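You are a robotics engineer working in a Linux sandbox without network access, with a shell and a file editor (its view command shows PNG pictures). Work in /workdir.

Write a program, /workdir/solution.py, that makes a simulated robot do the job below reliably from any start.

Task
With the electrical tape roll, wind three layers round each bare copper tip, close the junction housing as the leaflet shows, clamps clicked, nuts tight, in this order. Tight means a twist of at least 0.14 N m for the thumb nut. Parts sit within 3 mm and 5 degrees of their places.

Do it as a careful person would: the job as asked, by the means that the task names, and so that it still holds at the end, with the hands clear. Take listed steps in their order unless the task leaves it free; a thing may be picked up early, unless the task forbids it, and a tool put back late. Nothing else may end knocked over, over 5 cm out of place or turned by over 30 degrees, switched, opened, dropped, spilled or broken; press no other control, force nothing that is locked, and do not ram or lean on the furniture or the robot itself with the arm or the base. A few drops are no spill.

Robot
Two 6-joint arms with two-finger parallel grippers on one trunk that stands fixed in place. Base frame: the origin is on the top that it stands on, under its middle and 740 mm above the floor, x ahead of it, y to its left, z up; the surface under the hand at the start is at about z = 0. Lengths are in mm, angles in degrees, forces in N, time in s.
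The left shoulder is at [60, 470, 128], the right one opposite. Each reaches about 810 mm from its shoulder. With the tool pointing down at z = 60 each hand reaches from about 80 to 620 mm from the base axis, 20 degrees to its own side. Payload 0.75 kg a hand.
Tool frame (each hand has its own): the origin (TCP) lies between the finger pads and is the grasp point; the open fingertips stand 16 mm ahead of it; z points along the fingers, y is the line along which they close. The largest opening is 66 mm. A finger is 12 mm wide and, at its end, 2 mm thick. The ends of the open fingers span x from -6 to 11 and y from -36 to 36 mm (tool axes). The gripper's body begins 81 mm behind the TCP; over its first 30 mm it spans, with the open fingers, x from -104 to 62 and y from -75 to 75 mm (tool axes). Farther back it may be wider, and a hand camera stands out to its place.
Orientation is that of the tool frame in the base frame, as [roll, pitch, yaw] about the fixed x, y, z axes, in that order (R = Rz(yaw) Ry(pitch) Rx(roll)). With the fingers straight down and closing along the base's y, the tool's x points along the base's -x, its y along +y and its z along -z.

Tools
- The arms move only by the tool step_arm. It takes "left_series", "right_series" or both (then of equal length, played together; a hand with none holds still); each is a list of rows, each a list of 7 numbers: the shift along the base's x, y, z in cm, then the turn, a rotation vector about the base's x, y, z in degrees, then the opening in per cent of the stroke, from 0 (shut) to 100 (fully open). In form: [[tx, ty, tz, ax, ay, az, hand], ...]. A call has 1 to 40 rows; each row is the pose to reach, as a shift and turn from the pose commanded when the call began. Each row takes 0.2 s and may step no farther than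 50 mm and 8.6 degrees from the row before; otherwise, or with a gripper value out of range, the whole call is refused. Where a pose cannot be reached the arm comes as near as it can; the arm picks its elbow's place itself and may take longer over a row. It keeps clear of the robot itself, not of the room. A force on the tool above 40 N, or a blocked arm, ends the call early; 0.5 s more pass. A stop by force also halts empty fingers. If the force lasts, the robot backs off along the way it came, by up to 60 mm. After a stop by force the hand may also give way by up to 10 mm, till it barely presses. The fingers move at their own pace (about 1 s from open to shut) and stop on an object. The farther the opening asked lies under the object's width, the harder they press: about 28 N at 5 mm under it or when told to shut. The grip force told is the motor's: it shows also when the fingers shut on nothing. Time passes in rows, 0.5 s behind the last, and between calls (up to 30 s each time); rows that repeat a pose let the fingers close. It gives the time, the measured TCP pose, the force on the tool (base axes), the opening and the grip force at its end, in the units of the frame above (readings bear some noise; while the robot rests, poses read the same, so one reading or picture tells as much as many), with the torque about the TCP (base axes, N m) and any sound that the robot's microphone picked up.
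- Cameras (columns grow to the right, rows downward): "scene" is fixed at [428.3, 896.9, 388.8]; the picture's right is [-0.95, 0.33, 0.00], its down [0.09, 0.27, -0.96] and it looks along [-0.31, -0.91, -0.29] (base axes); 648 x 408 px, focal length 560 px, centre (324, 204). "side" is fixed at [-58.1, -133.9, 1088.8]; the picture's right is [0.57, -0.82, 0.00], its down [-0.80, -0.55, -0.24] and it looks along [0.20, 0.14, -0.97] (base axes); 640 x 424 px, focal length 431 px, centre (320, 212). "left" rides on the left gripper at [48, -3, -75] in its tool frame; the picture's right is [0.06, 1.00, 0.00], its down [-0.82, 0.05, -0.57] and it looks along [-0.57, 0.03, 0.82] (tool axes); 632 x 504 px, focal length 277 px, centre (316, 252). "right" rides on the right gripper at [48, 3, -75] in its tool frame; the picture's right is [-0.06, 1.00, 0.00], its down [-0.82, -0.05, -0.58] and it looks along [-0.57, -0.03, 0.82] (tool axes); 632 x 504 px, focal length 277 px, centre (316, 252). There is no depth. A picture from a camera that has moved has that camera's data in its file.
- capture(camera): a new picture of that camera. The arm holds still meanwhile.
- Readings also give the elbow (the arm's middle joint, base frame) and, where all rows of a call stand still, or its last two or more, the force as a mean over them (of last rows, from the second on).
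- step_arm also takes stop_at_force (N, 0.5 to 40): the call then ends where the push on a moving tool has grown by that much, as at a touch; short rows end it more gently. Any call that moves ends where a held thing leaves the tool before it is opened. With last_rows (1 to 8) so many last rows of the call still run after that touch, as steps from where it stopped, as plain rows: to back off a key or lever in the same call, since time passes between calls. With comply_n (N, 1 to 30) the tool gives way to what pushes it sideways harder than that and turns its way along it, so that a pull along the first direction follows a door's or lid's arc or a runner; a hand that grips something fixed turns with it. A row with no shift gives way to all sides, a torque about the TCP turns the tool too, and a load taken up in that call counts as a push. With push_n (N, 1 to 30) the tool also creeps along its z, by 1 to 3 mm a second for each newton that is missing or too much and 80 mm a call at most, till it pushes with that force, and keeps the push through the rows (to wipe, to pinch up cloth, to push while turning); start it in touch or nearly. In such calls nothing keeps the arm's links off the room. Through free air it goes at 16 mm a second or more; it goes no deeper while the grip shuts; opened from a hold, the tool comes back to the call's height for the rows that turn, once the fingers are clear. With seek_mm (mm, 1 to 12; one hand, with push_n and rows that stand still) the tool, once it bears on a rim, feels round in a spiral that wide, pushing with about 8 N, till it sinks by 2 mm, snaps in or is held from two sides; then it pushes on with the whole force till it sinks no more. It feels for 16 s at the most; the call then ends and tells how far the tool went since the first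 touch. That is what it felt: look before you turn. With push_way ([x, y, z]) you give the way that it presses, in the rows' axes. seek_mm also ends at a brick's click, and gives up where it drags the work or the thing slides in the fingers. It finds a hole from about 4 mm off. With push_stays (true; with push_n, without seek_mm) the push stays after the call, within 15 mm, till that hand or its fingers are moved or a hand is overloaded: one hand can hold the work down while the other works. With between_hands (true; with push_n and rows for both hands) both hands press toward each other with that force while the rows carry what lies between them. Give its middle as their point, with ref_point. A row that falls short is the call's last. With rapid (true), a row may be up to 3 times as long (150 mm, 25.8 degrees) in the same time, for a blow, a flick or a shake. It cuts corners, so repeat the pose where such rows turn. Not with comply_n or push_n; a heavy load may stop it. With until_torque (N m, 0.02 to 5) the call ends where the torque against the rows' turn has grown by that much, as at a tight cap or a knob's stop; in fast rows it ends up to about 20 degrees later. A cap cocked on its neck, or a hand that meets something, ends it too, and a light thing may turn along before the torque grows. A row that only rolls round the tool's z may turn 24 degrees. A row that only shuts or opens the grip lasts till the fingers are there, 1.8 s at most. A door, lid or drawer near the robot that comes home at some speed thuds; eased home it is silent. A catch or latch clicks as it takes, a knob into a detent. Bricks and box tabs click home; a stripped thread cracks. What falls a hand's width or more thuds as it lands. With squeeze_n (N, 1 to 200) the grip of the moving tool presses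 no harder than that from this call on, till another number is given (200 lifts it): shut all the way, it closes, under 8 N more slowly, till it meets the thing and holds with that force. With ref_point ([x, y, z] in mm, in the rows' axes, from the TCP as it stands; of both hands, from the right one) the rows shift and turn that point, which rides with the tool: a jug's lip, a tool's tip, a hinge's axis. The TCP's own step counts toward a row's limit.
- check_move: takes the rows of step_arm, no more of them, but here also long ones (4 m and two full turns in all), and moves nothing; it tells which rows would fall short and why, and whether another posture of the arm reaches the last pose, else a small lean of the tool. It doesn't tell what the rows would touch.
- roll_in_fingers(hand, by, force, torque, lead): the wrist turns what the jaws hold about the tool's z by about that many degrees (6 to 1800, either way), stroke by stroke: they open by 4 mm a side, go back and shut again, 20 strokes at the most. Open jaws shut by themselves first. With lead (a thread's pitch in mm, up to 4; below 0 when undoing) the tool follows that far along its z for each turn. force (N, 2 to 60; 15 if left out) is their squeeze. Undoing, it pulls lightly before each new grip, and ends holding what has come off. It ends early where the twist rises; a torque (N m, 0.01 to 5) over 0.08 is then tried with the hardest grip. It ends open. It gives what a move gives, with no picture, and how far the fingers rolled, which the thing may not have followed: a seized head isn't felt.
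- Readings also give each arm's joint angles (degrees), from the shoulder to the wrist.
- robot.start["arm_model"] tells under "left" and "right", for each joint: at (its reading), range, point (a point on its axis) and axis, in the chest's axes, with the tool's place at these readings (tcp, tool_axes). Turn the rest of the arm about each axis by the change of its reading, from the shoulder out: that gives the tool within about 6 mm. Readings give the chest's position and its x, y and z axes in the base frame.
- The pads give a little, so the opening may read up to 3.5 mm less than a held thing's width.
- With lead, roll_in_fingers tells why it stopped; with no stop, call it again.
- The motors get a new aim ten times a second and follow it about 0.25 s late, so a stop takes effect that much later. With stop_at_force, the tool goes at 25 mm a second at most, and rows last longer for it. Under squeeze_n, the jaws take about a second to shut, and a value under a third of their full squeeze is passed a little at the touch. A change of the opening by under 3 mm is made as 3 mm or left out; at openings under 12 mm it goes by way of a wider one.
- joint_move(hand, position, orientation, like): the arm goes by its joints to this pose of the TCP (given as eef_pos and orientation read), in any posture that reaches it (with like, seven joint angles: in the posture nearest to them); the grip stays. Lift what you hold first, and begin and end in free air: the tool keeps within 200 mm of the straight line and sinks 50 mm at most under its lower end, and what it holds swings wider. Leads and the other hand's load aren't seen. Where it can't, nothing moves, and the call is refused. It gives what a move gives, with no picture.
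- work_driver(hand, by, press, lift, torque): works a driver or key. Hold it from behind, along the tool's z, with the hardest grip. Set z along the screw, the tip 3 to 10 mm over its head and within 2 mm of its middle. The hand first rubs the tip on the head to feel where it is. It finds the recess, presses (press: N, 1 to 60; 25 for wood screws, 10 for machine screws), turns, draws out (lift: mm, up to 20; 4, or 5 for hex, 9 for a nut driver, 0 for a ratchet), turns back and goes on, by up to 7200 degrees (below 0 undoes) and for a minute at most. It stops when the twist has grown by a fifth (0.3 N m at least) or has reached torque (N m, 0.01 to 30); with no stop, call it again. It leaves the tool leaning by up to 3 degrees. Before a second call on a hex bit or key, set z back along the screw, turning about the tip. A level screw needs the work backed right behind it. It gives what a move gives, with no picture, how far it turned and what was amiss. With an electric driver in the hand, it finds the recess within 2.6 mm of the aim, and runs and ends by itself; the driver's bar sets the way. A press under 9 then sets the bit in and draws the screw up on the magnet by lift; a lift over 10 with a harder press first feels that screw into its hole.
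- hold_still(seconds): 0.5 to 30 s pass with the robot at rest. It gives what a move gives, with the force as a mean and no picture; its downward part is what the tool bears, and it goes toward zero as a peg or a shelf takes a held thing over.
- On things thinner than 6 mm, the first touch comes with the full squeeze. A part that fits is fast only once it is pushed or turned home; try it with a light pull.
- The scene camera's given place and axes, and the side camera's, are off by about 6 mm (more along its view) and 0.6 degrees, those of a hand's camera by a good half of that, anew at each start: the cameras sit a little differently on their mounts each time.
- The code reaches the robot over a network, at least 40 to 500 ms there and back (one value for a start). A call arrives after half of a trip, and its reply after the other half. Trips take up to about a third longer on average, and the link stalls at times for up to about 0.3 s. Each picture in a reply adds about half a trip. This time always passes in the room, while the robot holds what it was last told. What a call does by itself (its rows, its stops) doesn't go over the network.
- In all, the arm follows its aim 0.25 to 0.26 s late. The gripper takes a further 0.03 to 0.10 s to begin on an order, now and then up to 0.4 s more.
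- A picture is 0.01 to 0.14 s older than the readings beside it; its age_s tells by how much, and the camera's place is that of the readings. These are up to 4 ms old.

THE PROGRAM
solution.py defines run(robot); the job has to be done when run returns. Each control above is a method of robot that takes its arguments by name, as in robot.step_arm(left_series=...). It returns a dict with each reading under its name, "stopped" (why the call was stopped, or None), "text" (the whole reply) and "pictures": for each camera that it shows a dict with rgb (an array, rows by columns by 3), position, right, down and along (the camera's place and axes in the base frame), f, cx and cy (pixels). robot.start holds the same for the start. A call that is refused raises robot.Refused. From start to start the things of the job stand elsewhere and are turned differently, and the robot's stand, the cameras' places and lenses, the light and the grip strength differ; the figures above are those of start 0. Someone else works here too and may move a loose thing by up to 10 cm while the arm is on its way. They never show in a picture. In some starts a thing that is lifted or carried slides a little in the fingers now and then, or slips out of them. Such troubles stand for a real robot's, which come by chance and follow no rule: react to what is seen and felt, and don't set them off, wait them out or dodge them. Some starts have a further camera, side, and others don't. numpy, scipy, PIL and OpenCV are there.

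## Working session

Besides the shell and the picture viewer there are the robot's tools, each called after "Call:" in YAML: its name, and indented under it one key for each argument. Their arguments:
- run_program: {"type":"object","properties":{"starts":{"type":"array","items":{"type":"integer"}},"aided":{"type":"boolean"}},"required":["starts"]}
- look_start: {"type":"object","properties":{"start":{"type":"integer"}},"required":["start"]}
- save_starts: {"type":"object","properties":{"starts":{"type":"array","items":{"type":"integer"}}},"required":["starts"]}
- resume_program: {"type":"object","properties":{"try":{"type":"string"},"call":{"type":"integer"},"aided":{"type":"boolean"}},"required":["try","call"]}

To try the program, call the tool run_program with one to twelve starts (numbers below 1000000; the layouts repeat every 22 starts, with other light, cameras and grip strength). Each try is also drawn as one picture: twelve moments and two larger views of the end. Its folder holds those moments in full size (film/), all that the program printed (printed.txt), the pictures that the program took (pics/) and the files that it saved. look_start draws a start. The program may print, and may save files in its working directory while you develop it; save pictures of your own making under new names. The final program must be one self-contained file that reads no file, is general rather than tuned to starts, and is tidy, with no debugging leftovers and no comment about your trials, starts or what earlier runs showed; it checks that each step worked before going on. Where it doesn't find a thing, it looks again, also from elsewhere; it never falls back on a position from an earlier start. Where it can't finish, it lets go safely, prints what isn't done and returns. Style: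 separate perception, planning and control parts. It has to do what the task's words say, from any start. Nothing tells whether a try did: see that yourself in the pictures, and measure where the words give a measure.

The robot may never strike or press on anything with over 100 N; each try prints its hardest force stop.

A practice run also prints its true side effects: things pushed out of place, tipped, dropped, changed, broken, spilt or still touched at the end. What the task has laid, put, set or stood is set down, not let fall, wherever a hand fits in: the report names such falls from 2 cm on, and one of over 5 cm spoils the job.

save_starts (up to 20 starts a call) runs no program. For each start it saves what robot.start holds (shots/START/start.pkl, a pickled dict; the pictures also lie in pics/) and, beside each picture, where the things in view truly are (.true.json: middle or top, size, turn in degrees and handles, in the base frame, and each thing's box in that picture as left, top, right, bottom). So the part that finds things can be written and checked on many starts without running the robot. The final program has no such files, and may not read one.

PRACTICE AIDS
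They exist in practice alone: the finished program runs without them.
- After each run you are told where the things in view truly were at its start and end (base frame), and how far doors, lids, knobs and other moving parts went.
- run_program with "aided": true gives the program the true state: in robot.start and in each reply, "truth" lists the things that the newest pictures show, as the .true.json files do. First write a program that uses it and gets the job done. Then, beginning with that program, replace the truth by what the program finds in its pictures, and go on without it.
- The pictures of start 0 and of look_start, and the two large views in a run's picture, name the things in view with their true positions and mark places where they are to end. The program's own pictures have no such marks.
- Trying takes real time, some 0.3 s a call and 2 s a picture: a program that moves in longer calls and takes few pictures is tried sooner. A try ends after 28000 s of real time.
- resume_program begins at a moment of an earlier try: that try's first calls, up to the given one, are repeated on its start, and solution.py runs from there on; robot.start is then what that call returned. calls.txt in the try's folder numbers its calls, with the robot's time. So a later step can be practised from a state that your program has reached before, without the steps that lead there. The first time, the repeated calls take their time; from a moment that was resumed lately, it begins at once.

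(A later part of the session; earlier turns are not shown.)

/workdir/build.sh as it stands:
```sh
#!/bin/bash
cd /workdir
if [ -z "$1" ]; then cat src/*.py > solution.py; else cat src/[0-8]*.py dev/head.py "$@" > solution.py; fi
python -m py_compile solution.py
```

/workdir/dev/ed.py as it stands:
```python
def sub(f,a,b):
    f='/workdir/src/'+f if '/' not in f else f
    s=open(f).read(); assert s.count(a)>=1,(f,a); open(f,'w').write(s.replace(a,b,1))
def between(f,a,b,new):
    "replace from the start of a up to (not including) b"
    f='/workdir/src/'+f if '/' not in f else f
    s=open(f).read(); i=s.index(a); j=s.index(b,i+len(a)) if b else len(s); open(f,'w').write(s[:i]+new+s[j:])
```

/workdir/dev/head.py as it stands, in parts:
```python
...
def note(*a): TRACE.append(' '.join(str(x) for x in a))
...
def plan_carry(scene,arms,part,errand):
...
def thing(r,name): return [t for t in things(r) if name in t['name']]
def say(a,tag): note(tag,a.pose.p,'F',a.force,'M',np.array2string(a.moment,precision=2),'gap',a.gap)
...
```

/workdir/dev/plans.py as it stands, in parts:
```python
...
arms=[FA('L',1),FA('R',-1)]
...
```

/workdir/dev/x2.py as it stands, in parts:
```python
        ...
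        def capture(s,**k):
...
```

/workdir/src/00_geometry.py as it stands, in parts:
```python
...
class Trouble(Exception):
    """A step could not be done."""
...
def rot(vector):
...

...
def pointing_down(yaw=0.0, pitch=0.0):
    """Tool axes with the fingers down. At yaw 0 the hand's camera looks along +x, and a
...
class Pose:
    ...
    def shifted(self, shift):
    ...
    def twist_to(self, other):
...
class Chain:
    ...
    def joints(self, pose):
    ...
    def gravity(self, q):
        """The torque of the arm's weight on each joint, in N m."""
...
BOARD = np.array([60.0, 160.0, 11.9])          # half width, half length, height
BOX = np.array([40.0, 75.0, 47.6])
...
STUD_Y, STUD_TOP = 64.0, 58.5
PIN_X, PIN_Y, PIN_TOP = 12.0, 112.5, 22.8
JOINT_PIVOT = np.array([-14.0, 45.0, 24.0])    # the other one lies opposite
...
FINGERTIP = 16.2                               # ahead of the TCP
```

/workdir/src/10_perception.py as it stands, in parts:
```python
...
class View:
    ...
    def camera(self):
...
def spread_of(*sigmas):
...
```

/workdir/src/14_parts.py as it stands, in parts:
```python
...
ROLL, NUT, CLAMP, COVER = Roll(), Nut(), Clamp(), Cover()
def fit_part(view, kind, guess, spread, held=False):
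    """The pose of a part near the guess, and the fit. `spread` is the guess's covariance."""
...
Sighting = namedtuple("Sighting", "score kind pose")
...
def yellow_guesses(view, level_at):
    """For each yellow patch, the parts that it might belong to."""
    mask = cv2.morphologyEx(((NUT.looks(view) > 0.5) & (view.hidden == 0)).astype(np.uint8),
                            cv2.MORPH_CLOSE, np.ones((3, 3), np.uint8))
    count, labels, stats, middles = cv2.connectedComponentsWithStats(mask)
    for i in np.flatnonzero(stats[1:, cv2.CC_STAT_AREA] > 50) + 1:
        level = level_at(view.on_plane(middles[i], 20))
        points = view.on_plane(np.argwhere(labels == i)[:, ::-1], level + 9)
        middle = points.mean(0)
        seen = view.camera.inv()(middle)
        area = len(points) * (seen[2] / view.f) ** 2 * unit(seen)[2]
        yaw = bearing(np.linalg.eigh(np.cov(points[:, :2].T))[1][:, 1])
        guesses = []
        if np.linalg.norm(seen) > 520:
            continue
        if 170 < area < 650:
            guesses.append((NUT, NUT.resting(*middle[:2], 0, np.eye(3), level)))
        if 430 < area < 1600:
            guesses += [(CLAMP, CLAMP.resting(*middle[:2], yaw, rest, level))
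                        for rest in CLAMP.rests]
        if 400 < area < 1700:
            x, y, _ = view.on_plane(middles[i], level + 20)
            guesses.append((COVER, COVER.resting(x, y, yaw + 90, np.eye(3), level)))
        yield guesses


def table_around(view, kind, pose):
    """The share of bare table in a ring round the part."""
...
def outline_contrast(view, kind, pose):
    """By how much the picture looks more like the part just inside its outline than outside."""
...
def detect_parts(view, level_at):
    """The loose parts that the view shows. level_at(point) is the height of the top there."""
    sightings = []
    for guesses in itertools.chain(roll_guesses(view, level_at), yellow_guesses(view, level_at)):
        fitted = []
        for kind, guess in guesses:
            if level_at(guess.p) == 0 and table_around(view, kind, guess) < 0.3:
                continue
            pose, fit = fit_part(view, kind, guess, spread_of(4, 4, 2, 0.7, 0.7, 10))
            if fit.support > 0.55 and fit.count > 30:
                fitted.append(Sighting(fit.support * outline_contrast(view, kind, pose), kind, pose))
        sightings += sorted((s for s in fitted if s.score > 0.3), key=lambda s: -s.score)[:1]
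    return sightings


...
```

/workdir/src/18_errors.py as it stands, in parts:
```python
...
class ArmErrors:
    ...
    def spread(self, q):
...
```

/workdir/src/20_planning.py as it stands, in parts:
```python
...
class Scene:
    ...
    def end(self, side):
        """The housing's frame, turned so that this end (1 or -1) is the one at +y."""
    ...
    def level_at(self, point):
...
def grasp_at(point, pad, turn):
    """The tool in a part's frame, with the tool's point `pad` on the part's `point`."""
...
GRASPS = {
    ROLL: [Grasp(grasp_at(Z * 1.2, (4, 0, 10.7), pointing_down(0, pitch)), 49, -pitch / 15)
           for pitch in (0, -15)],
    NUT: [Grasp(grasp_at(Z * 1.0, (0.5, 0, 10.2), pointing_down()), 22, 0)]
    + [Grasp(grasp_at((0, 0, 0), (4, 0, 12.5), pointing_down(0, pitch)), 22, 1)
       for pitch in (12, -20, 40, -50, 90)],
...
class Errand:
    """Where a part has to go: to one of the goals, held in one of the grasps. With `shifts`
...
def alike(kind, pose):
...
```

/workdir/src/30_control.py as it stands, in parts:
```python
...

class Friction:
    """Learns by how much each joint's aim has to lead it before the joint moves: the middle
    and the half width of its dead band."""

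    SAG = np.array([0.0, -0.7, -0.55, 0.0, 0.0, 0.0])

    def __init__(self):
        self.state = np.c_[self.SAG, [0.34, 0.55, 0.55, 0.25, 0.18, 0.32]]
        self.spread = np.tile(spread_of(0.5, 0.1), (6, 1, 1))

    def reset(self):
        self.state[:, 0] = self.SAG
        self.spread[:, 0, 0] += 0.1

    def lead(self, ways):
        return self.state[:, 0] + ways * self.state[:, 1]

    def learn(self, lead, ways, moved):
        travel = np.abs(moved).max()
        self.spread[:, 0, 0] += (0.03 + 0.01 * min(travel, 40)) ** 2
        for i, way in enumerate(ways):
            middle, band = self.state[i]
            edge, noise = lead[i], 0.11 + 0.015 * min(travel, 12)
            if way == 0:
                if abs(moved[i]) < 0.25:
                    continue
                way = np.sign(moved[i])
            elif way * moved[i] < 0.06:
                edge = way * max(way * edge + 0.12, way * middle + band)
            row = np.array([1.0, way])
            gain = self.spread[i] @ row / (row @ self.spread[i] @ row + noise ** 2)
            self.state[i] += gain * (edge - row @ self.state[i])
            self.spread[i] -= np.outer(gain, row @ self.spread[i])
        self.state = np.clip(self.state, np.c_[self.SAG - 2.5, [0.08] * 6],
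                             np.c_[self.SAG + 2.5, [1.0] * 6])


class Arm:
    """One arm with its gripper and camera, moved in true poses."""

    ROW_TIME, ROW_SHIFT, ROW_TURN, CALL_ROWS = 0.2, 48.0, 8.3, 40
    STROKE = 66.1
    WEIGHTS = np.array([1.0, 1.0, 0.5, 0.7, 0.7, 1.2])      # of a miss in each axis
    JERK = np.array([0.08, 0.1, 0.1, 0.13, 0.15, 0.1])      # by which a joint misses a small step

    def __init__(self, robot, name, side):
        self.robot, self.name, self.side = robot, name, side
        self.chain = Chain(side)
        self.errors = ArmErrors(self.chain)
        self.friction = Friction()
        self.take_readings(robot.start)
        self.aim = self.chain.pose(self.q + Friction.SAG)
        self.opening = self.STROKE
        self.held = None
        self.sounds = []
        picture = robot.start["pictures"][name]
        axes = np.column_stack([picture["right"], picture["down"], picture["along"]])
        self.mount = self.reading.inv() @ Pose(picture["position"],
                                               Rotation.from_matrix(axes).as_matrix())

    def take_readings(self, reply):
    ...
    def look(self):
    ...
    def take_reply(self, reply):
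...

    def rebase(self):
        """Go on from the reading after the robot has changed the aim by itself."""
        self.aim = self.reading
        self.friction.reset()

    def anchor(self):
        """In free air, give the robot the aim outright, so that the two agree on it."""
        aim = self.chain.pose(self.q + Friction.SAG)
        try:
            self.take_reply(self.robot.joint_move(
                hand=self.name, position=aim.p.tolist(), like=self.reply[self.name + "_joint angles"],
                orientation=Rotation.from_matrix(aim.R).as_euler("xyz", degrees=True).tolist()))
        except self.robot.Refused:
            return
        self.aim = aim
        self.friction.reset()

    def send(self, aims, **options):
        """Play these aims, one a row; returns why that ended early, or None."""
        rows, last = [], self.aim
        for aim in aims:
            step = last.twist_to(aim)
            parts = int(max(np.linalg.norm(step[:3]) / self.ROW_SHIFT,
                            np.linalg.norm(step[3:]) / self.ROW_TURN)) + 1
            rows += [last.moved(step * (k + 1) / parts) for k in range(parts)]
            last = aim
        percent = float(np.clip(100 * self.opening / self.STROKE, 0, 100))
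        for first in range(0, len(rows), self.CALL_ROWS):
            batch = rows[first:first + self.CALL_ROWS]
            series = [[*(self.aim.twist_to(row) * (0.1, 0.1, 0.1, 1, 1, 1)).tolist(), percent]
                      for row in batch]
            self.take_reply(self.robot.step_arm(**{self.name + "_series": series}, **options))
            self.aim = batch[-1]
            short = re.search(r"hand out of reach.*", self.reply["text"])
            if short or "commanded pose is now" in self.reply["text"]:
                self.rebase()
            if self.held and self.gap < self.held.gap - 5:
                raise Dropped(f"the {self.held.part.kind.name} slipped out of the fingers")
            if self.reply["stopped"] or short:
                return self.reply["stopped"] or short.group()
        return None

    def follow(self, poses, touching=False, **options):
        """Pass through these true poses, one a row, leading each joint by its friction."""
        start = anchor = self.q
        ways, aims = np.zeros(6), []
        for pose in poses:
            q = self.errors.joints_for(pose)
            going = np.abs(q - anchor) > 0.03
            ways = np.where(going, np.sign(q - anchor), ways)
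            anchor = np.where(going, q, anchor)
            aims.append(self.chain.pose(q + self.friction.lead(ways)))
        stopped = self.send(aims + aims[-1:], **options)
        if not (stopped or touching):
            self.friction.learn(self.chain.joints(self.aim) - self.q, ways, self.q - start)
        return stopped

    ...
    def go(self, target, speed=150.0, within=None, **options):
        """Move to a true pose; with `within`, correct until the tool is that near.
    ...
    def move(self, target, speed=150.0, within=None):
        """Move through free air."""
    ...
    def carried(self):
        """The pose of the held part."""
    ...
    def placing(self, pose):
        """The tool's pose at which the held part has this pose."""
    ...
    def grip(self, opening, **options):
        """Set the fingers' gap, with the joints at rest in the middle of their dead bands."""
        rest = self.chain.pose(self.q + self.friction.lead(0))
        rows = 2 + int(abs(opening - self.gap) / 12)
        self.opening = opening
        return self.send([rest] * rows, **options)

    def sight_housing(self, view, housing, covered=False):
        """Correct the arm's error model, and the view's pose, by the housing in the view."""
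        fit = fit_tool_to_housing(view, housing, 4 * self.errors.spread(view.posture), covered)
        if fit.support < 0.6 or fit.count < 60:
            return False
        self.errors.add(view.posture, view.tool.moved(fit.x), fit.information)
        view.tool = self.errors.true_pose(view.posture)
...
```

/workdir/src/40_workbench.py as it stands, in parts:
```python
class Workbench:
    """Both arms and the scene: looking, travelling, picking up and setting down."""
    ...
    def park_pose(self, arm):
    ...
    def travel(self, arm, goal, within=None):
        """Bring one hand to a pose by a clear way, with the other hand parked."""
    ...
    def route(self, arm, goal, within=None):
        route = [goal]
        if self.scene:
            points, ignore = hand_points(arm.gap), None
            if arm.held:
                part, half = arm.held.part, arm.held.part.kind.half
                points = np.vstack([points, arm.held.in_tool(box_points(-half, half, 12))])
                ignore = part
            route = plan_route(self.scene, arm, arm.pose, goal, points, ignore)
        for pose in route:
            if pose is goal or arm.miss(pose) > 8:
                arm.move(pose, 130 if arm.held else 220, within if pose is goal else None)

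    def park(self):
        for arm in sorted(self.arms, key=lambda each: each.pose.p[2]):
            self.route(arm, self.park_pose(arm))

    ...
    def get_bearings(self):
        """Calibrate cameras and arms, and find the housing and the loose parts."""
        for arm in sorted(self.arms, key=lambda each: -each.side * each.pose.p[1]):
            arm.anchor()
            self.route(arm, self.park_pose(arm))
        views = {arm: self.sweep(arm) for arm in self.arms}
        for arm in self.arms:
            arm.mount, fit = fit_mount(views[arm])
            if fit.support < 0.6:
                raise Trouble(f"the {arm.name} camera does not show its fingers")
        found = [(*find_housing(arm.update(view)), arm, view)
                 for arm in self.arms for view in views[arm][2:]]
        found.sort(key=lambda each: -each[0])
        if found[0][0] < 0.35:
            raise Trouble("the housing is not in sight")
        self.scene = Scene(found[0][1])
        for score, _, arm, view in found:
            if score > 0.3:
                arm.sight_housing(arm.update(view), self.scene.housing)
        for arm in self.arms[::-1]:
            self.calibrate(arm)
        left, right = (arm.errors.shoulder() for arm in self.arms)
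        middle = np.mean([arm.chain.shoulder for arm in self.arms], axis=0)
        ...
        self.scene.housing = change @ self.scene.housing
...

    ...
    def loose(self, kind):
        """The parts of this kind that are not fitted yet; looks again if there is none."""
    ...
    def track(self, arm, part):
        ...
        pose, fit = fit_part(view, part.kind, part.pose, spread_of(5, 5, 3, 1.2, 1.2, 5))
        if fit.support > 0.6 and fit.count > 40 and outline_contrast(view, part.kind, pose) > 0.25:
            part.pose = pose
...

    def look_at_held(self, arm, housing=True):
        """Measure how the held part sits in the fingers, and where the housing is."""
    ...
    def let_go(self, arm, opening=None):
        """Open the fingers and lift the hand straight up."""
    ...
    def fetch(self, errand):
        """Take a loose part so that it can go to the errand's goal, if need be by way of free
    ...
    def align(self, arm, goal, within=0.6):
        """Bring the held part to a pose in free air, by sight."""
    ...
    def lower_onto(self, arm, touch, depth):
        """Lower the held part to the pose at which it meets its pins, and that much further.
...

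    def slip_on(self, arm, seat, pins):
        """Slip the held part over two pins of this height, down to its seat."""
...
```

```bash
cd /workdir; cat > /tmp/e.py <<'E'
exec(open('/workdir/dev/ed.py').read())
between('30_control.py','class Friction','    def learn(','''class Friction:
    """Learns by how much each joint's aim has to lead it, beyond its sag, before the joint
    moves: the middle and the half width of its dead band."""

    def __init__(self):
        self.state = np.c_[np.zeros(6), [0.32, 0.48, 0.55, 0.15, 0.12, 0.3]]
        self.spread = np.tile(spread_of(0.3, 0.1), (6, 1, 1))

    def reset(self):
        self.state[:, 0] = 0
        self.spread[:, 0, 0] += 0.1

    def lead(self, ways):
        return self.state[:, 0] + ways * self.state[:, 1]

''')
sub('30_control.py','''        self.state = np.clip(self.state, np.c_[self.SAG - 2.5, [0.08] * 6],
                             np.c_[self.SAG + 2.5, [1.0] * 6])''','''        self.state = np.clip(self.state, (-2.5, 0.06), (2.5, 1.0))''')
sub('30_control.py','''    JERK = np''','''    SAG = np.array([0.0, 0.135, 0.19, 1.5, 0.7, 0.0])       # degrees for each N m of weight
    JERK = np''')
sub('30_control.py','''        self.aim = self.chain.pose(self.q + Friction.SAG)
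        self.opening''','''        self.aim, self.adrift = self.reading, True
        self.opening''')
between('30_control.py','    def rebase(self)','    def send(','''    def rebase(self):
        """Go on from the reading after the robot has changed the aim by itself."""
        self.aim, self.adrift = self.reading, True
        self.friction.reset()

    def sag(self, q):
        return self.SAG * self.chain.gravity(q)

    def aim_for(self, q, ways=0):
        """The aim that brings the joints to q when they come these ways."""
        return self.chain.pose(q - self.sag(q) + self.friction.lead(ways))

    def anchor(self):
        """In free air, give the robot the aim outright, so that the two agree on it."""
        self.friction.reset()
        aim = self.aim_for(self.q)
        try:
            self.take_reply(self.robot.joint_move(
                hand=self.name, position=aim.p.tolist(), like=self.reply[self.name + "_joint angles"],
                orientation=Rotation.from_matrix(aim.R).as_euler("xyz", degrees=True).tolist()))
        except self.robot.Refused:
            return
        self.aim, self.adrift = aim, False

''')
sub('30_control.py','aims.append(self.chain.pose(q + self.friction.lead(ways)))','aims.append(self.aim_for(q, ways))')
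sub('30_control.py','self.friction.learn(self.chain.joints(self.aim) - self.q, ways, self.q - start)','''lead = self.chain.joints(self.aim) + self.sag(self.q) - self.q
            self.friction.learn(lead, ways, self.q - start)''')
sub('30_control.py','''        rest = self.chain.pose(self.q + self.friction.lead(0))
        rows = 2 + int(abs(opening - self.gap) / 12)
        self.opening = opening
        return self.send([rest] * rows, **options)
''','''        rows = 2 + int(abs(opening - self.gap) / 12)
        self.opening = opening
        return self.send([self.aim_for(self.q)] * rows, **options)

    def press(self, force, seconds, **options):
        """Push straight down with this force."""
        self.send([self.aim] * round(seconds / self.ROW_TIME), push_n=force, push_way=[0, 0, -1],
                  **options)
        self.rebase()
''')
sub('40_workbench.py','''        route = [goal]
''','''        if arm.adrift:
            arm.anchor()
        route = [goal]
''')
sub('40_workbench.py','''            arm.anchor()
            self.route(arm, self.park_pose(arm))''','''            self.route(arm, self.park_pose(arm))''')
sub('40_workbench.py','fit.support > 0.6 and fit.count > 40 and outline_contrast(view, part.kind, pose) > 0.25','fit.support > 0.45 and fit.count > 40 and outline_contrast(view, part.kind, pose) > 0.25')
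sub('14_parts.py','''        if np.linalg.norm(seen) > 520:
            continue
''','')
between('14_parts.py','            if level_at(guess.p) == 0 and','    return sightings','''            distance = np.linalg.norm(guess.p - view.camera.p)
            if distance > 520 or level_at(guess.p) == 0 and table_around(view, kind, guess) < 0.3:
                continue
            pose, fit = fit_part(view, kind, guess, spread_of(4, 4, 2, 0.7, 0.7, 10))
            if fit.support > 0.55 and fit.count > 30:
                score = fit.support * outline_contrast(view, kind, pose) * (1.2 - distance / 1500)
                fitted.append(Sighting(score, kind, pose))
        sightings += sorted((s for s in fitted if s.score > 0.4), key=lambda s: -s.score)[:1]
''')
between('40_workbench.py','    def slip_on(self',None,'''    def slip_on(self, arm, seat, pins, force):
        """Slip the held part over pins of this height, and push it down to its seat."""
        touch = seat.shifted(Z * pins)
        self.travel(arm, arm.placing(touch.shifted(Z * 22)), within=2)
        self.look_at_held(arm)
        for _ in range(4):
            self.align(arm, touch.shifted(Z * 6), 0.9)
            arm.go(arm.placing(touch.shifted(Z)), 15, touching=True)
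            arm.press(force, 3, seek_mm=4)
            if arm.carried.p[2] < seat.p[2] + 4:
                return
            arm.go(arm.placing(touch.shifted(Z * 12)), 20, touching=True)
            arm.anchor()
        raise Trouble(f"the {arm.held.part.kind.name} does not go onto its pins")
''')
E
python /tmp/e.py
cat > dev/x7.py <<'E'
def tr(b,name,cam='scene'): return [(t['centre'],t.get('tilt'),t.get('yaw'),t.get('foot_top_z'),t.get('now')) for t in thing(b.arms[0].robot.capture(camera=cam),name)]
def bend(b,side):
    sc=b.scene;E=sc.end(side)
    def tool(a): return E@grasp_at(JOINT_PIVOT+rot(X*a)@np.array([0,5.5,46.]),np.array([4,0,FINGERTIP]),rot(-X*25)@pointing_down(0 if side>0 else 180))
    arm=b.arms[0] if side>0 else b.arms[1]
    arm.grip(arm.STROKE)
    b.travel(arm,tool(-14).shifted(Z*60));b.sight_housing(arm);arm.grip(0)
    arm.move(tool(-14),50,within=1.5);b.sight_housing(arm);arm.move(tool(-14),50,within=1.5)
    arm.follow([tool(a) for a in np.linspace(-14,103,32)[1:]],touching=True);say(arm,'bend miss %s'%arm.pose.twist_to(tool(103)))
    arm.go(arm.pose.shifted(Z*60),50);sc.upright.discard(side);arm.grip(arm.STROKE);arm.look('bent');note(tr(b,'twisted'))
def fitted(b,part,seat): part.pose=seat;b.scene.loose.remove(part);b.scene.fitted.append(part)
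def clamp(b,side):
    sc=b.scene;seat=sc.end(side)@Pose((0,PIN_Y,BOARD[2]+10))
    arm,g=b.fetch(Errand(CLAMP,alike(CLAMP,seat)));part=arm.held.part
    b.slip_on(arm,g,11,27);say(arm,'on %s'%g.twist_to(arm.carried));note(arm.reply['text'],arm.sounds)
    arm.send([arm.aim]*3);say(arm,'after rest');b.look_at_held(arm)
    b.let_go(arm);fitted(b,part,g);arm.look('after');note(tr(b,'clamp',arm.name))
def cover(b):
    sc=b.scene;seat=sc.housing@Pose(Z*(BOX[2]+10));er=Errand(COVER,alike(COVER,seat))
    plan=plan_carry(sc,b.arms,b.loose(COVER)[0],er)
    b.travel(plan.arm,(plan.goal@plan.grasp.tool).shifted(Z*14),within=2);b.sight_housing(plan.arm)
    arm,g=b.fetch(er);part=arm.held.part
    b.slip_on(arm,g,11,8);say(arm,'on %s'%g.twist_to(arm.carried))
    b.let_go(arm);fitted(b,part,g);arm.look('after');note(tr(b,'cover',arm.name))
def nut(b,side):
    sc=b.scene;seat=sc.end(side)@Pose((0,STUD_Y,STUD_TOP+8))
    arm,g=b.fetch(Errand(NUT,alike(NUT,seat),GRASPS[NUT][:1]));part=arm.held.part
    b.travel(arm,arm.placing(g.shifted(Z*22)),within=2)
    note('sank',b.lower_onto(arm,g,3));say(arm,'nut %s in tool %s'%(g.twist_to(arm.carried),Pose().twist_to(arm.held.in_tool)))
    b.look_at_held(arm);arm.held=None;note(tr(b,'nut',arm.name))
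    for k in range(12):
        arm.take_readings(arm.robot.roll_in_fingers(hand=arm.name,by=360,lead=1.0,torque=0.25));say(arm,'rolled %s'%arm.q);arm.look('rolled');note(tr(b,'nut',arm.name))
        if k==0: note(arm.reply['text'])
        if 'twist' in arm.reply['text'] or 'torque' in arm.reply['text']: break
    arm.rebase();b.let_go(arm,40);fitted(b,part,g.shifted(-Z*7.6));arm.look('after')
def experiment(robot):
    b=B[0]=Workbench(robot);b.get_bearings();note('H',b.scene.housing.p,b.scene.housing.yaw,[(p.kind.name,p.pose.p) for p in b.scene.loose])
    for s in(1,-1): bend(b,s)
    clamp(b,1)
    cover(b)
    for s in(1,-1): nut(b,s)
    clamp(b,-1)
    b.park()
E
./build.sh dev/x7.py; python dev/plans.py 1 2 5 6 2>&1 | cut -c1-300
```

```text
1 R7/w49,t15>15 y45 | L7/w40,t1>1@300,80+L7/w40,t40>50 | L7/w40,t20>20@300,160+R8/w40,t40>50@240,-220+R11/w40,t1>1 | L11/w30,t1>1 | R10/w22,t1>1 | R10/w22,t1>1 33s
2 R9/w49,t1>1 y45 | L9/w40,t50>40@100,200+L11/w40,t1>1 | L9/w40,t40>50@300,20+R11/w40,t1>1 | L10/w30,t15>15 | R10/w22,t1>1 | R10/w22,t1>1 24s
5 R9/w49,t1>1 y45 | L7/w40,t1>1@160,160+L10/w40,t40>50@100,200+L11/w40,t1>1 | R9/w40,t20>20@300,-140+R9/w40,t40>50 | L10/w30,t15>15 | R10/w22,t1>1 | R10/w22,t12>12@300,-60+R10/w22,t1>1 40s
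6 R9/w49,t1>1 y45 | L10/w40,t40>50@320,160+L11/w40,t1>1 | L9/w40,t40>50@300,20+R11/w40,t1>1 | L10/w30,t15>15 | R10/w22,t1>1 | R10/w22,t12>12@300,-60+R10/w22,t1>1 29s
```

Call:
run_program:
  starts: [24]
  aided: true

```text
start 24: the program ran to its end; ended at 816 s after 369 calls; force stops 0; side effects: tj cover is still touched; picture: runs/012_start24/film.png
truly, at the start (base frame, mm): electrical tape roll middle [296.0, -309.0, 9.0], turned 47.0 degrees; junction housing middle [180.0, -100.0, 29.0], turned -90.0 degrees; junction cover middle [209.0, 224.0, 10.0], turned -76.0 degrees; lead clamp middle [24.0, 184.0, 8.0], turned 144.0 degrees; thumb nut middle [147.0, -317.0, 8.0], turned -156.0 degrees; lead clamp middle [92.0, 273.0, 8.0], turned 11.0 degrees; thumb nut middle [51.0, -204.0, 8.0], turned 160.0 degrees; blue twisted joint middle [194.0, -145.0, 62.0], turned to 0.0 degrees (shut 0.0, open 90.0); red twisted joint middle [166.0, -55.0, 62.0], turned to 0.0 degrees (shut 0.0, open 90.0); jointed plug lead middle [310.0, 181.0, 5.0]; leaflet middle [532.0, 22.0, 133.0], turned -90.0 degrees; taping card middle [517.0, -335.0, 133.0], turned -96.0 degrees; dead lead plug middle [361.0, 390.0, 8.0], turned -175.0 degrees
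truly, at the end (base frame, mm): electrical tape roll middle [296.0, -309.0, 9.0], turned 47.0 degrees; junction housing middle [180.0, -100.0, 29.0], turned -90.0 degrees; junction cover middle [99.0, -45.0, 57.0], turned -161.0 degrees; lead clamp middle [180.0, 12.0, 23.0], turned 92.0 degrees; thumb nut middle [194.0, -11.0, 20.0], turned 19.0 degrees; lead clamp middle [180.0, -212.0, 22.0], turned 90.0 degrees; thumb nut middle [180.0, -164.0, 65.0], turned -125.0 degrees; dead lead plug middle [361.0, 390.0, 8.0], turned -175.0 degrees; jointed plug lead middle [310.0, 181.0, 5.0]; taping card middle [517.0, -335.0, 133.0], turned -96.0 degrees; blue twisted joint middle [194.0, -107.0, 24.0], turned to 90.0 degrees (shut 0.0, open 90.0); red twisted joint middle [166.0, -93.0, 24.0], turned to 90.0 degrees (shut 0.0, open 90.0)
truly, parts that move: blue twisted joint turns from 0 (shut) to 90 (open) degrees: 0 at the start, 0 to 90 on the way, 90 at the end; red twisted joint turns from 0 (shut) to 90 (open) degrees: 0 at the start, 0 to 90 on the way, 90 at the end
```

```bash
cd /workdir; grep -n '' runs/012_start24/trace.txt | sed -n '/bent/,$p' | cut -c1-330 | grep -v '^[0-9]*:\(left\|right\|chest\)' | head -190
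```

```text
47:#24 l bent [163.6 -95.3 100.1] t 98.1
48:[([194.0, -145.0, 62.0], None, None, None, 0.0), ([166.0, -93.0, 24.0], None, None, None, 90.0)]
49:#25 r sight_housing [ 192.3 -163.5  142.4] t 108.9
50:   housing [-0.7   0.47 -0.66 -0.09 -0.11  0.02] 0.94 463
51:#26 r sight_housing [ 191.  -164.9   81.6] t 114.8
52:   housing [-0.11 -0.13 -0.49 -0.12 -0.06 -0.02] 0.87 278
53:bend miss [-1.7 -0.9 -8.9 -1.1  0.4  0.1] [ 193.2 -102.5   42.6] F [ -1.  -10.4  22.6] M [-0.21  0.21  0.1 ] gap 0.0
54:#27 r bent [ 194.5 -101.4  102.9] t 127.5
55:[([194.0, -107.0, 24.0], None, None, None, 90.0), ([166.0, -93.0, 24.0], None, None, None, 90.0)]
56:plan lead clamp [ 81.5 275.    7.1] -> 7.2 left stop [300.  40.   8.] 40 [-0. -0. -1.] [-0. -0. -1.] 9.9s
57:plan lead clamp [ 13.5 184.7   6.6] -> 7.3 left stop [300. -40.  10.] 40 [ 0.6 -0.4 -0.6] [-0.3 -0.6 -0.8] 10.0s
58:#28 l track [  8.6 188.2  61.7] t 158.0
59:   fit lead clamp  [ 5.6  0.4  2.8 -0.2 -1.2 -0.4] 0.97 186
60:#29 l track [ 13.8 188.5  43.8] t 159.5
61:   fit lead clamp  [-0.1  0.1  0.3 -0.2 -0.3 -0.1] 0.99 187
62:#30 l look_at_held [ 11.1 185.7  48.6] t 167.7
63:   fit lead clamp held [ 1.  -0.7  1.2 -0.3 -0.5 -0.1] 0.91 126
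64:#31 l look_at_held [305.  -29.9  44. ] t 178.1
65:   fit lead clamp held [ 0.  -0.   0.  -0.5  0.3 -0. ] 0.99 135
66:   housing [ 1.91  0.39 -0.03 -0.21 -0.92  0.14] 0.95 150
67:plan lead clamp [ 81.5 275.    7.1] -> 7.1 left stop [100. 200.   8.] 40 [-0. -0. -1.] [-0.  0. -1.] 10.1s
68:plan lead clamp [301.3 -40.8  10. ] -> 11.5 right direct [172.4  14.7  21.9] 40 [ 0.  0. -1.] [ 0.  0. -1.] 0.2s
69:#32 r track [303.  -36.9  64.4] t 208.0
70:   fit lead clamp  [-0.9  1.7 -0.3  0.3 -0.3  0.3] 0.98 187
71:#33 r track [302.8 -33.9  44.9] t 211.4
72:   fit lead clamp  [ 0.2 -0.1  0.2  0.2  0.2 -0. ] 0.99 188
73:#34 r look_at_held [303.2 -35.2  45.4] t 224.3
74:   fit lead clamp held [ 0.2  0.3  0.1 -0.  -0.  -0. ] 0.92 133
75:#35 r look_at_held [171.7  19.   68.7] t 231.4
76:   fit lead clamp held [-0.1 -0.   0.1 -0.1  0.5  0.4] 0.92 132
77:   housing [-0.29 -0.4   0.13  0.1  -0.07 -0.01] 0.90 113
78:#36 r look_at_held [171.8  20.5  52.6] t 235.1
79:   fit lead clamp held [ 0.  -0.1  0.2 -0.   0.  -0.1] 0.86 124
80:   housing [ 0.31 -0.01 -0.16  0.07  0.13 -0.09] 0.89 107
81:  >> 254.4 r the right tool went since the first touch: [-0.5, -0.7, 0.2]
82:on [-0.5  0.4  1.1  2.1 -0.4  2.1] [171.4  20.   36.3] F [ 2.  16.2  5.7] M [-0.06 -0.08 -0.3 ] gap 39.7
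83:clock: 254.4
103:the right tool went since the first touch: [-0.5, -0.7, 0.2]
106:after rest [171.4  20.   36.3] F [ 3.2 16.5  5.9] M [-0.07 -0.01 -0.32] gap 39.7
107:#37 r look_at_held [171.4  20.   36.3] t 255.6
108:   fit lead clamp held [ 0.   0.1 -0.   0.   0.1 -0.1] 0.80 113
109:   housing [ 0.08 -0.36  0.04  0.04  0.07 -0.02] 0.72 84
110:#38 r after [181.1  -0.4  71.4] t 258.9
111:[([180.0, 12.0, 23.0], 0, 88.0, [13.0, 33.0], None), ([92.0, 273.0, 8.0], 90, 11.0, [0.0, 16.0], None)]
112:plan cover [199.1 225.5   8.5] -> 8.0 left direct [173.4 -97.7  57.6] 30 [ 0.1 -0.3 -1. ] [ 0.  -0.3 -1. ] 1.8s
113:#39 l sight_housing [174.3 -98.9  86.3] t 270.5
114:   housing [-0.12  0.52 -0.18 -0.06 -0.11 -0.01] 0.92 251
115:plan cover [199.1 225.5   8.5] -> 8.0 left direct [173.4 -97.7  57.6] 30 [ 0.1 -0.3 -1. ] [ 0.  -0.3 -1. ] 1.1s
116:#40 l track [200.1 226.8  62.8] t 278.3
117:   fit cover  [0.8 0.6 1.8 0.7 0.3 0.1] 0.99 110
118:#41 l track [200.8 224.9  49.9] t 281.9
119:   fit cover  [ 0.2  0.3  0.1 -0.2  0.  -0. ] 0.98 104
120:#42 l look_at_held [199.5 224.7  47.8] t 289.9
121:   fit cover held [ 0.1 -0.2  0.6 -0.1 -0.   0. ] 0.93 80
122:#43 l look_at_held [173.8 -99.  104.2] t 297.4
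123:   fit cover held [-0.1  0.  -0.1 -0.  -0.1  0.1] 0.94 81
124:   housing [0. 0. 0. 0. 0. 0.] 0.00 0
125:#44 l look_at_held [172.9 -98.8  87.4] t 299.2
126:   fit cover held [ 0.  -0.1  0.   0.   0.1 -0.1] 0.97 83
127:   housing [0. 0. 0. 0. 0. 0.] 0.00 0
128:  >> 318.9 l the left tool went since the first touch: [-1.6, 3.0, 0.1]
129:on [-1.2  0.8  1.4 -3.5 -1.2 -0.7] [172.1 -97.   71.8] F [2.1 2.2 5.8] M [-0.29  0.04  0.52] gap 31.3
130:#45 l after [158.3 -94.  106.7] t 322.0
131:[([175.0, -99.0, 67.0], 14, -90.0, [48.0, 87.0], None)]
132:plan thumb nut [ 141.4 -312.4    7.5] -> 11.4 right direct [172.8 -33.8  66.5] 22 [-0.  0. -1.] [ 0.  0. -1.] 1.2s
133:plan thumb nut [  44.1 -203.1    7.9] -> 11.4 right direct [172.8 -33.8  66.5] 22 [ 0.  0. -1.] [ 0.  0. -1.] 1.4s
134:#46 r track [ 141.8 -311.1   60.2] t 333.6
135:   fit thumb nut  [ 1.5 -2.5 -0.2 -0.1 -0.2 -0. ] 1.00 80
136:#47 r track [ 142.7 -314.3   42.1] t 335.1
137:   fit thumb nut  [ 0.1 -0.1  0.4  0.1 -0.1  0. ] 0.99 79
138:#48 r look_at_held [ 143.2 -314.4   46.5] t 341.1
139:   fit thumb nut held [0.4 1.  1.1 0.1 0.3 0. ] 0.64 41
140:#49 r look_at_held [172.7 -35.2  83.8] t 351.9
141:   fit thumb nut held [-0.2 -1.1  2.2  3.1  1.  -0. ] 0.58 37
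142:   housing [0. 0. 0. 0. 0. 0.] 0.00 0
143:#50 r look_at_held [173.2 -33.3  81.7] t 355.3
144:   fit thumb nut held [ 0.  -0.4  1.1  1.6 -0.2 -0. ] 0.73 46
145:   housing [0. 0. 0. 0. 0. 0.] 0.00 0
146:#51 r look_at_held [172.6 -32.7  81.1] t 363.6
147:   fit thumb nut held [ 0.7  0.3  1.   0.8 -0.1 -0. ] 0.09 6
148:   fit thumb nut held [ 0.4  1.6  7.4  2.7  0.1 -0. ] 0.18 12
149:   housing [ 0.28  0.67 -0.98  0.17 -0.01 -0.09] 0.94 60
150:sank -5.227779836510791
151:nut [-0.   0.5  5.2  0.8 -0.2 -0.1] in tool [  0.4   0.2   7.4   0.1 175.7  -1.4] [172.8 -32.4  79.1] F [ 0.1 -3.3 19.1] M [-0.18  0.    0.09] gap 21.2
152:#52 r look_at_held [172.8 -32.4  79.1] t 373.8
153:   fit thumb nut held [ 0.8  0.8  0.9  0.3 -0.  -0. ] 0.11 7
154:   fit thumb nut held [ 0.4  1.9  7.  -1.1  0.4 -0. ] 0.19 13
155:   housing [-0.03  0.73 -1.21  0.18  0.02  0.04] 0.97 62
156:[([180.0, -36.0, 71.0], 1, -135.0, [62.0, 79.0], None), ([51.0, -204.0, 8.0], 0, 160.0, [0.0, 16.0], None)]
157:  >> 429.9 r fingers rolled: 170.0 | strokes: 2 | stopped: the grip shut on nothing
158:rolled [74.7 38.9 69.4 -0.3 75.9 13.1] [178.1 -22.1  73. ] F [2.2 3.2 2.4] M [-0.03  0.11 -0.02] gap 4.9
159:#53 r rolled [178.1 -22.1  73. ] t 429.9
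160:[([194.0, -11.0, 20.0], 0, 19.0, [12.0, 28.0], None), ([51.0, -204.0, 8.0], 0, 160.0, [0.0, 16.0], None)]
161:clock: 429.9
182:fingers rolled: 170.0
183:strokes: 2
184:stopped: the grip shut on nothing
185:  >> 459.6 r fingers rolled: 40.0 | strokes: 2 | stopped: the grip shut on nothing
186:rolled [74.4 38.6 69.4  0.  75.6 66.5] [180.1 -22.4  75. ] F [0.5 1.4 1.2] M [-0.07 -0.03  0.02] gap 0.0
187:#54 r rolled [180.1 -22.4  75. ] t 459.6
188:[([194.0, -11.0, 20.0], 0, 19.0, [12.0, 28.0], None), ([51.0, -204.0, 8.0], 0, 160.0, [0.0, 16.0], None)]
189:  >> 461.9 r fingers rolled: 0.0 | strokes: 0 | stopped: the jaws are shut, and hold nothing
190:rolled [74.4 38.6 69.4  0.  75.6 66.5] [180.1 -22.4  75. ] F [0.7 1.4 1.5] M [-0.06 -0.04  0.  ] gap 0.0
191:#55 r rolled [180.1 -22.4  75. ] t 461.9
192:[([194.0, -11.0, 20.0], 0, 19.0, [12.0, 28.0], None), ([51.0, -204.0, 8.0], 0, 160.0, [0.0, 16.0], None)]
193:  >> 464.2 r fingers rolled: 0.0 | strokes: 0 | stopped: the jaws are shut, and hold nothing
194:rolled [74.4 38.6 69.4  0.  75.6 66.5] [180.1 -22.4  75. ] F [0.  0.6 1.5] M [-0.08 -0.04 -0.03] gap 0.0
195:#56 r rolled [180.1 -22.4  75. ] t 464.2
196:[([194.0, -11.0, 20.0], 0, 19.0, [12.0, 28.0], None), ([51.0, -204.0, 8.0], 0, 160.0, [0.0, 16.0], None)]
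197:  >> 466.5 r fingers rolled: 0.0 | strokes: 0 | stopped: the jaws are shut, and hold nothing
198:rolled [74.4 38.6 69.4  0.  75.6 66.5] [180.1 -22.4  75. ] F [0.7 1.6 1.1] M [-0.08 -0.02 -0.06] gap 0.0
199:#57 r rolled [180.1 -22.4  75. ] t 466.5
200:[([194.0, -11.0, 20.0], 0, 19.0, [12.0, 28.0], None), ([51.0, -204.0, 8.0], 0, 160.0, [0.0, 16.0], None)]
201:  >> 468.8 r fingers rolled: 0.0 | strokes: 0 | stopped: the jaws are shut, and hold nothing
202:rolled [74.4 38.6 69.4  0.  75.6 66.5] [180.1 -22.4  75. ] F [-0.5  1.   0.1] M [-0.09 -0.01 -0.03] gap 0.0
203:#58 r rolled [180.1 -22.4  75. ] t 468.8
204:[([194.0, -11.0, 20.0], 0, 19.0, [12.0, 28.0], None), ([51.0, -204.0, 8.0], 0, 160.0, [0.0, 16.0], None)]
205:  >> 471.1 r fingers rolled: 0.0 | strokes: 0 | stopped: the jaws are shut, and hold nothing
206:rolled [74.4 38.6 69.4  0.  75.6 66.5] [180.1 -22.4  75. ] F [-0.7  1.8  1.3] M [-0.09 -0.03  0.  ] gap 0.0
207:#59 r rolled [180.1 -22.4  75. ] t 471.1
208:[([194.0, -11.0, 20.0], 0, 19.0, [12.0, 28.0], None), ([51.0, -204.0, 8.0], 0, 160.0, [0.0, 16.0], None)]
209:  >> 473.4 r fingers rolled: 0.0 | strokes: 0 | stopped: the jaws are shut, and hold nothing
210:rolled [74.4 38.6 69.4  0.  75.6 66.5] [180.1 -22.4  75. ] F [-0.2  1.   1.5] M [-0.03 -0.06 -0.01] gap 0.0
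211:#60 r rolled [180.1 -22.4  75. ] t 473.4
212:[([194.0, -11.0, 20.0], 0, 19.0, [12.0, 28.0], None), ([51.0, -204.0, 8.0], 0, 160.0, [0.0, 16.0], None)]
213:  >> 475.6 r fingers rolled: 0.0 | strokes: 0 | stopped: the jaws are shut, and hold nothing
214:rolled [74.4 38.6 69.4  0.  75.6 66.5] [180.1 -22.4  75. ] F [-0.1  0.1  1.2] M [-0.07 -0.03 -0.02] gap 0.0
215:#61 r rolled [180.1 -22.4  75. ] t 475.6
216:[([194.0, -11.0, 20.0], 0, 19.0, [12.0, 28.0], None), ([51.0, -204.0, 8.0], 0, 160.0, [0.0, 16.0], None)]
217:  >> 477.9 r fingers rolled: 0.0 | strokes: 0 | stopped: the jaws are shut, and hold nothing
218:rolled [74.4 38.6 69.5  0.  75.6 66.5] [180.1 -22.4  74.9] F [0.  0.8 0.9] M [-0.08 -0.01 -0.03] gap 0.0
219:#62 r rolled [180.1 -22.4  74.9] t 477.9
220:[([194.0, -11.0, 20.0], 0, 19.0, [12.0, 28.0], None), ([51.0, -204.0, 8.0], 0, 160.0, [0.0, 16.0], None)]
221:  >> 480.2 r fingers rolled: 0.0 | strokes: 0 | stopped: the jaws are shut, and hold nothing
222:rolled [74.4 38.6 69.5  0.  75.6 66.5] [180.1 -22.4  74.9] F [-0.3  1.2  0.8] M [-0.08 -0.06 -0.02] gap 0.0
223:#63 r rolled [180.1 -22.4  74.9] t 480.2
224:[([194.0, -11.0, 20.0], 0, 19.0, [12.0, 28.0], None), ([51.0, -204.0, 8.0], 0, 160.0, [0.0, 16.0], None)]
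225:  >> 482.5 r fingers rolled: 0.0 | strokes: 0 | stopped: the jaws are shut, and hold nothing
226:rolled [74.4 38.6 69.5  0.  75.6 66.5] [180.1 -22.4  74.9] F [0.7 1.1 0.2] M [-0.07 -0.01  0.  ] gap 0.0
227:#64 r rolled [180.1 -22.4  74.9] t 482.5
228:[([194.0, -11.0, 20.0], 0, 19.0, [12.0, 28.0], None), ([51.0, -204.0, 8.0], 0, 160.0, [0.0, 16.0], None)]
229:#65 r after [179.9 -19.8 121.7] t 486.4
230:plan thumb nut [  44.1 -203.1    7.9] -> 11.5 right direct [ 174.  -161.7   66.5] 22 [ 0.  0. -1.] [ 0.  0. -1.] 1.0s
231:#66 r track [  43.5 -202.2   60.8] t 492.9
232:   fit thumb nut  [ 2.  -0.1 -1.   0.1 -0.  -0. ] 1.00 80
233:#67 r track [  46.6 -203.1   41.4] t 494.4
234:   fit thumb nut  [ 0.2  0.6 -0.2 -0.  -0.  -0. ] 0.95 76
235:#68 r look_at_held [  44.6 -202.4   44.6] t 501.4
236:   fit thumb nut held [ 0.2 -1.1  1.   1.5  0.1  0. ] 0.53 31
237:   fit thumb nut held [ 0.  -3.1  3.9  1.7  0.5 -0. ] 0.52 30
238:#69 r look_at_held [ 173.9 -163.1   85.3] t 508.0
239:   fit thumb nut held [-0.2 -1.   0.9  1.  -0.2 -0. ] 0.34 20
240:   fit thumb nut held [-1.  -3.   4.4  2.4 -0.3  0. ] 0.42 25
241:   housing [-0.31 -0.46  1.01 -0.11 -0.05 -0.5 ] 0.78 98
242:sank 1.1456449163804194
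243:nut [ 0.3  0.1 -1.1  0.1 -0.  -0. ] in tool [ -1.2   0.   11.7   0.4 179.4   0.5] [ 174.2 -162.7   77. ] F [-0.8 -2.5 11.3] M [-0.11  0.12 -0.07] gap 19.7
244:#70 r look_at_held [ 174.2 -162.7   77. ] t 510.9
245:   fit thumb nut held [-0.1 -0.2  1.   0.7 -0.3 -0. ] 0.57 34
246:   housing [-0.17  0.33 -0.08 -0.25 -0.01  0.12] 0.78 96
247:[([194.0, -11.0, 20.0], 0, 19.0, [12.0, 28.0], None), ([180.0, -164.0, 66.0], 0, 146.0, [58.0, 74.0], None)]
248:  >> 575.0 r fingers rolled: 215.0 | strokes: 4
249:rolled [ 67.8  15.5 106.1   2.9  59.  175.2] [ 174.5 -156.5   66.7] F [-3.9  0.8  2. ] M [ 0.01 -0.13 -0.05] gap 65.0
250:#71 r rolled [ 174.5 -156.5   66.7] t 575.0
251:[([194.0, -11.0, 20.0], 0, 19.0, [12.0, 28.0], None), ([180.0, -164.0, 65.0], 0, -64.0, [57.0, 73.0], None)]
252:clock: 575.0
273:fingers rolled: 215.0
274:strokes: 4
275:  >> 622.2 r fingers rolled: 0.0 | strokes: 0 | stopped: the grip shut on nothing
276:rolled [ 68.1  16.1 105.8   2.5  60.8 109.7] [ 172.7 -160.3   65.2] F [-2.6 -3.6  2.4] M [-0.04 -0.04 -0.07] gap 17.7
277:#72 r rolled [ 172.7 -160.3   65.2] t 622.2
278:[([194.0, -11.0, 20.0], 0, 19.0, [12.0, 28.0], None), ([180.0, -164.0, 65.0], 0, -66.0, [57.0, 73.0], None)]
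279:  >> 672.1 r fingers rolled: 40.0 | strokes: 1 | stopped: the grip shut on nothing
280:rolled [ 66.6  16.7 106.4   1.4  58.8  38.6] [ 185.1 -162.1   58.3] F [ 2.6 -3.  -3.1] M [-0.09 -0.13 -0.11] gap 25.8
281:#73 r rolled [ 185.1 -162.1   58.3] t 672.1
282:[([194.0, -11.0, 20.0], 0, 19.0, [12.0, 28.0], None), ([180.0, -164.0, 65.0], 0, -88.0, [57.0, 73.0], None)]
283:  >> 674.4 r fingers rolled: 0.0 | strokes: 0 | stopped: the jaws are shut, and hold nothing
284:rolled [ 66.8  16.7 106.4   1.   58.8  39.4] [ 185.1 -162.1   58.4] F [ 2.1 -1.9 -2.6] M [-0.12  0.01 -0.11] gap 25.5
285:#74 r rolled [ 185.1 -162.1   58.4] t 674.4
286:[([194.0, -11.0, 20.0], 0, 19.0, [12.0, 28.0], None), ([180.0, -164.0, 65.0], 0, -88.0, [57.0, 73.0], None)]
287:  >> 676.7 r fingers rolled: 0.0 | strokes: 0 | stopped: the jaws are shut, and hold nothing
288:rolled [ 66.8  16.8 106.3   0.9  59.   39.4] [ 185.  -162.1   58.4] F [ 2.7 -3.6 -3.8] M [-0.04 -0.13 -0.15] gap 25.5
289:#75 r rolled [ 185.  -162.1   58.4] t 676.7
290:[([194.0, -11.0, 20.0], 0, 19.0, [12.0, 28.0], None), ([180.0, -164.0, 65.0], 0, -88.0, [57.0, 73.0], None)]
291:  >> 695.9 r fingers rolled: 38.0 | strokes: 1 | stopped: the grip shut on nothing
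292:rolled [ 66.8  15.9 107.5   1.5  57.4  65.9] [ 183.3 -163.3   57.9] F [-0.5  5.9 -2.1] M [-0.11 -0.08 -0.1 ] gap 19.1
293:#76 r rolled [ 183.3 -163.3   57.9] t 695.9
294:[([194.0, -11.0, 20.0], 0, 19.0, [12.0, 28.0], None), ([180.0, -164.0, 65.0], 0, -126.0, [57.0, 73.0], None)]
295:  >> 698.2 r fingers rolled: 0.0 | strokes: 0 | stopped: the jaws are shut, and hold nothing
296:rolled [ 66.8  15.9 107.5   1.5  57.4  65.9] [ 183.3 -163.3   57.9] F [ 0.   5.  -3.8] M [-0.21 -0.15  0.01] gap 19.1
297:#77 r rolled [ 183.3 -163.3   57.9] t 698.2
```

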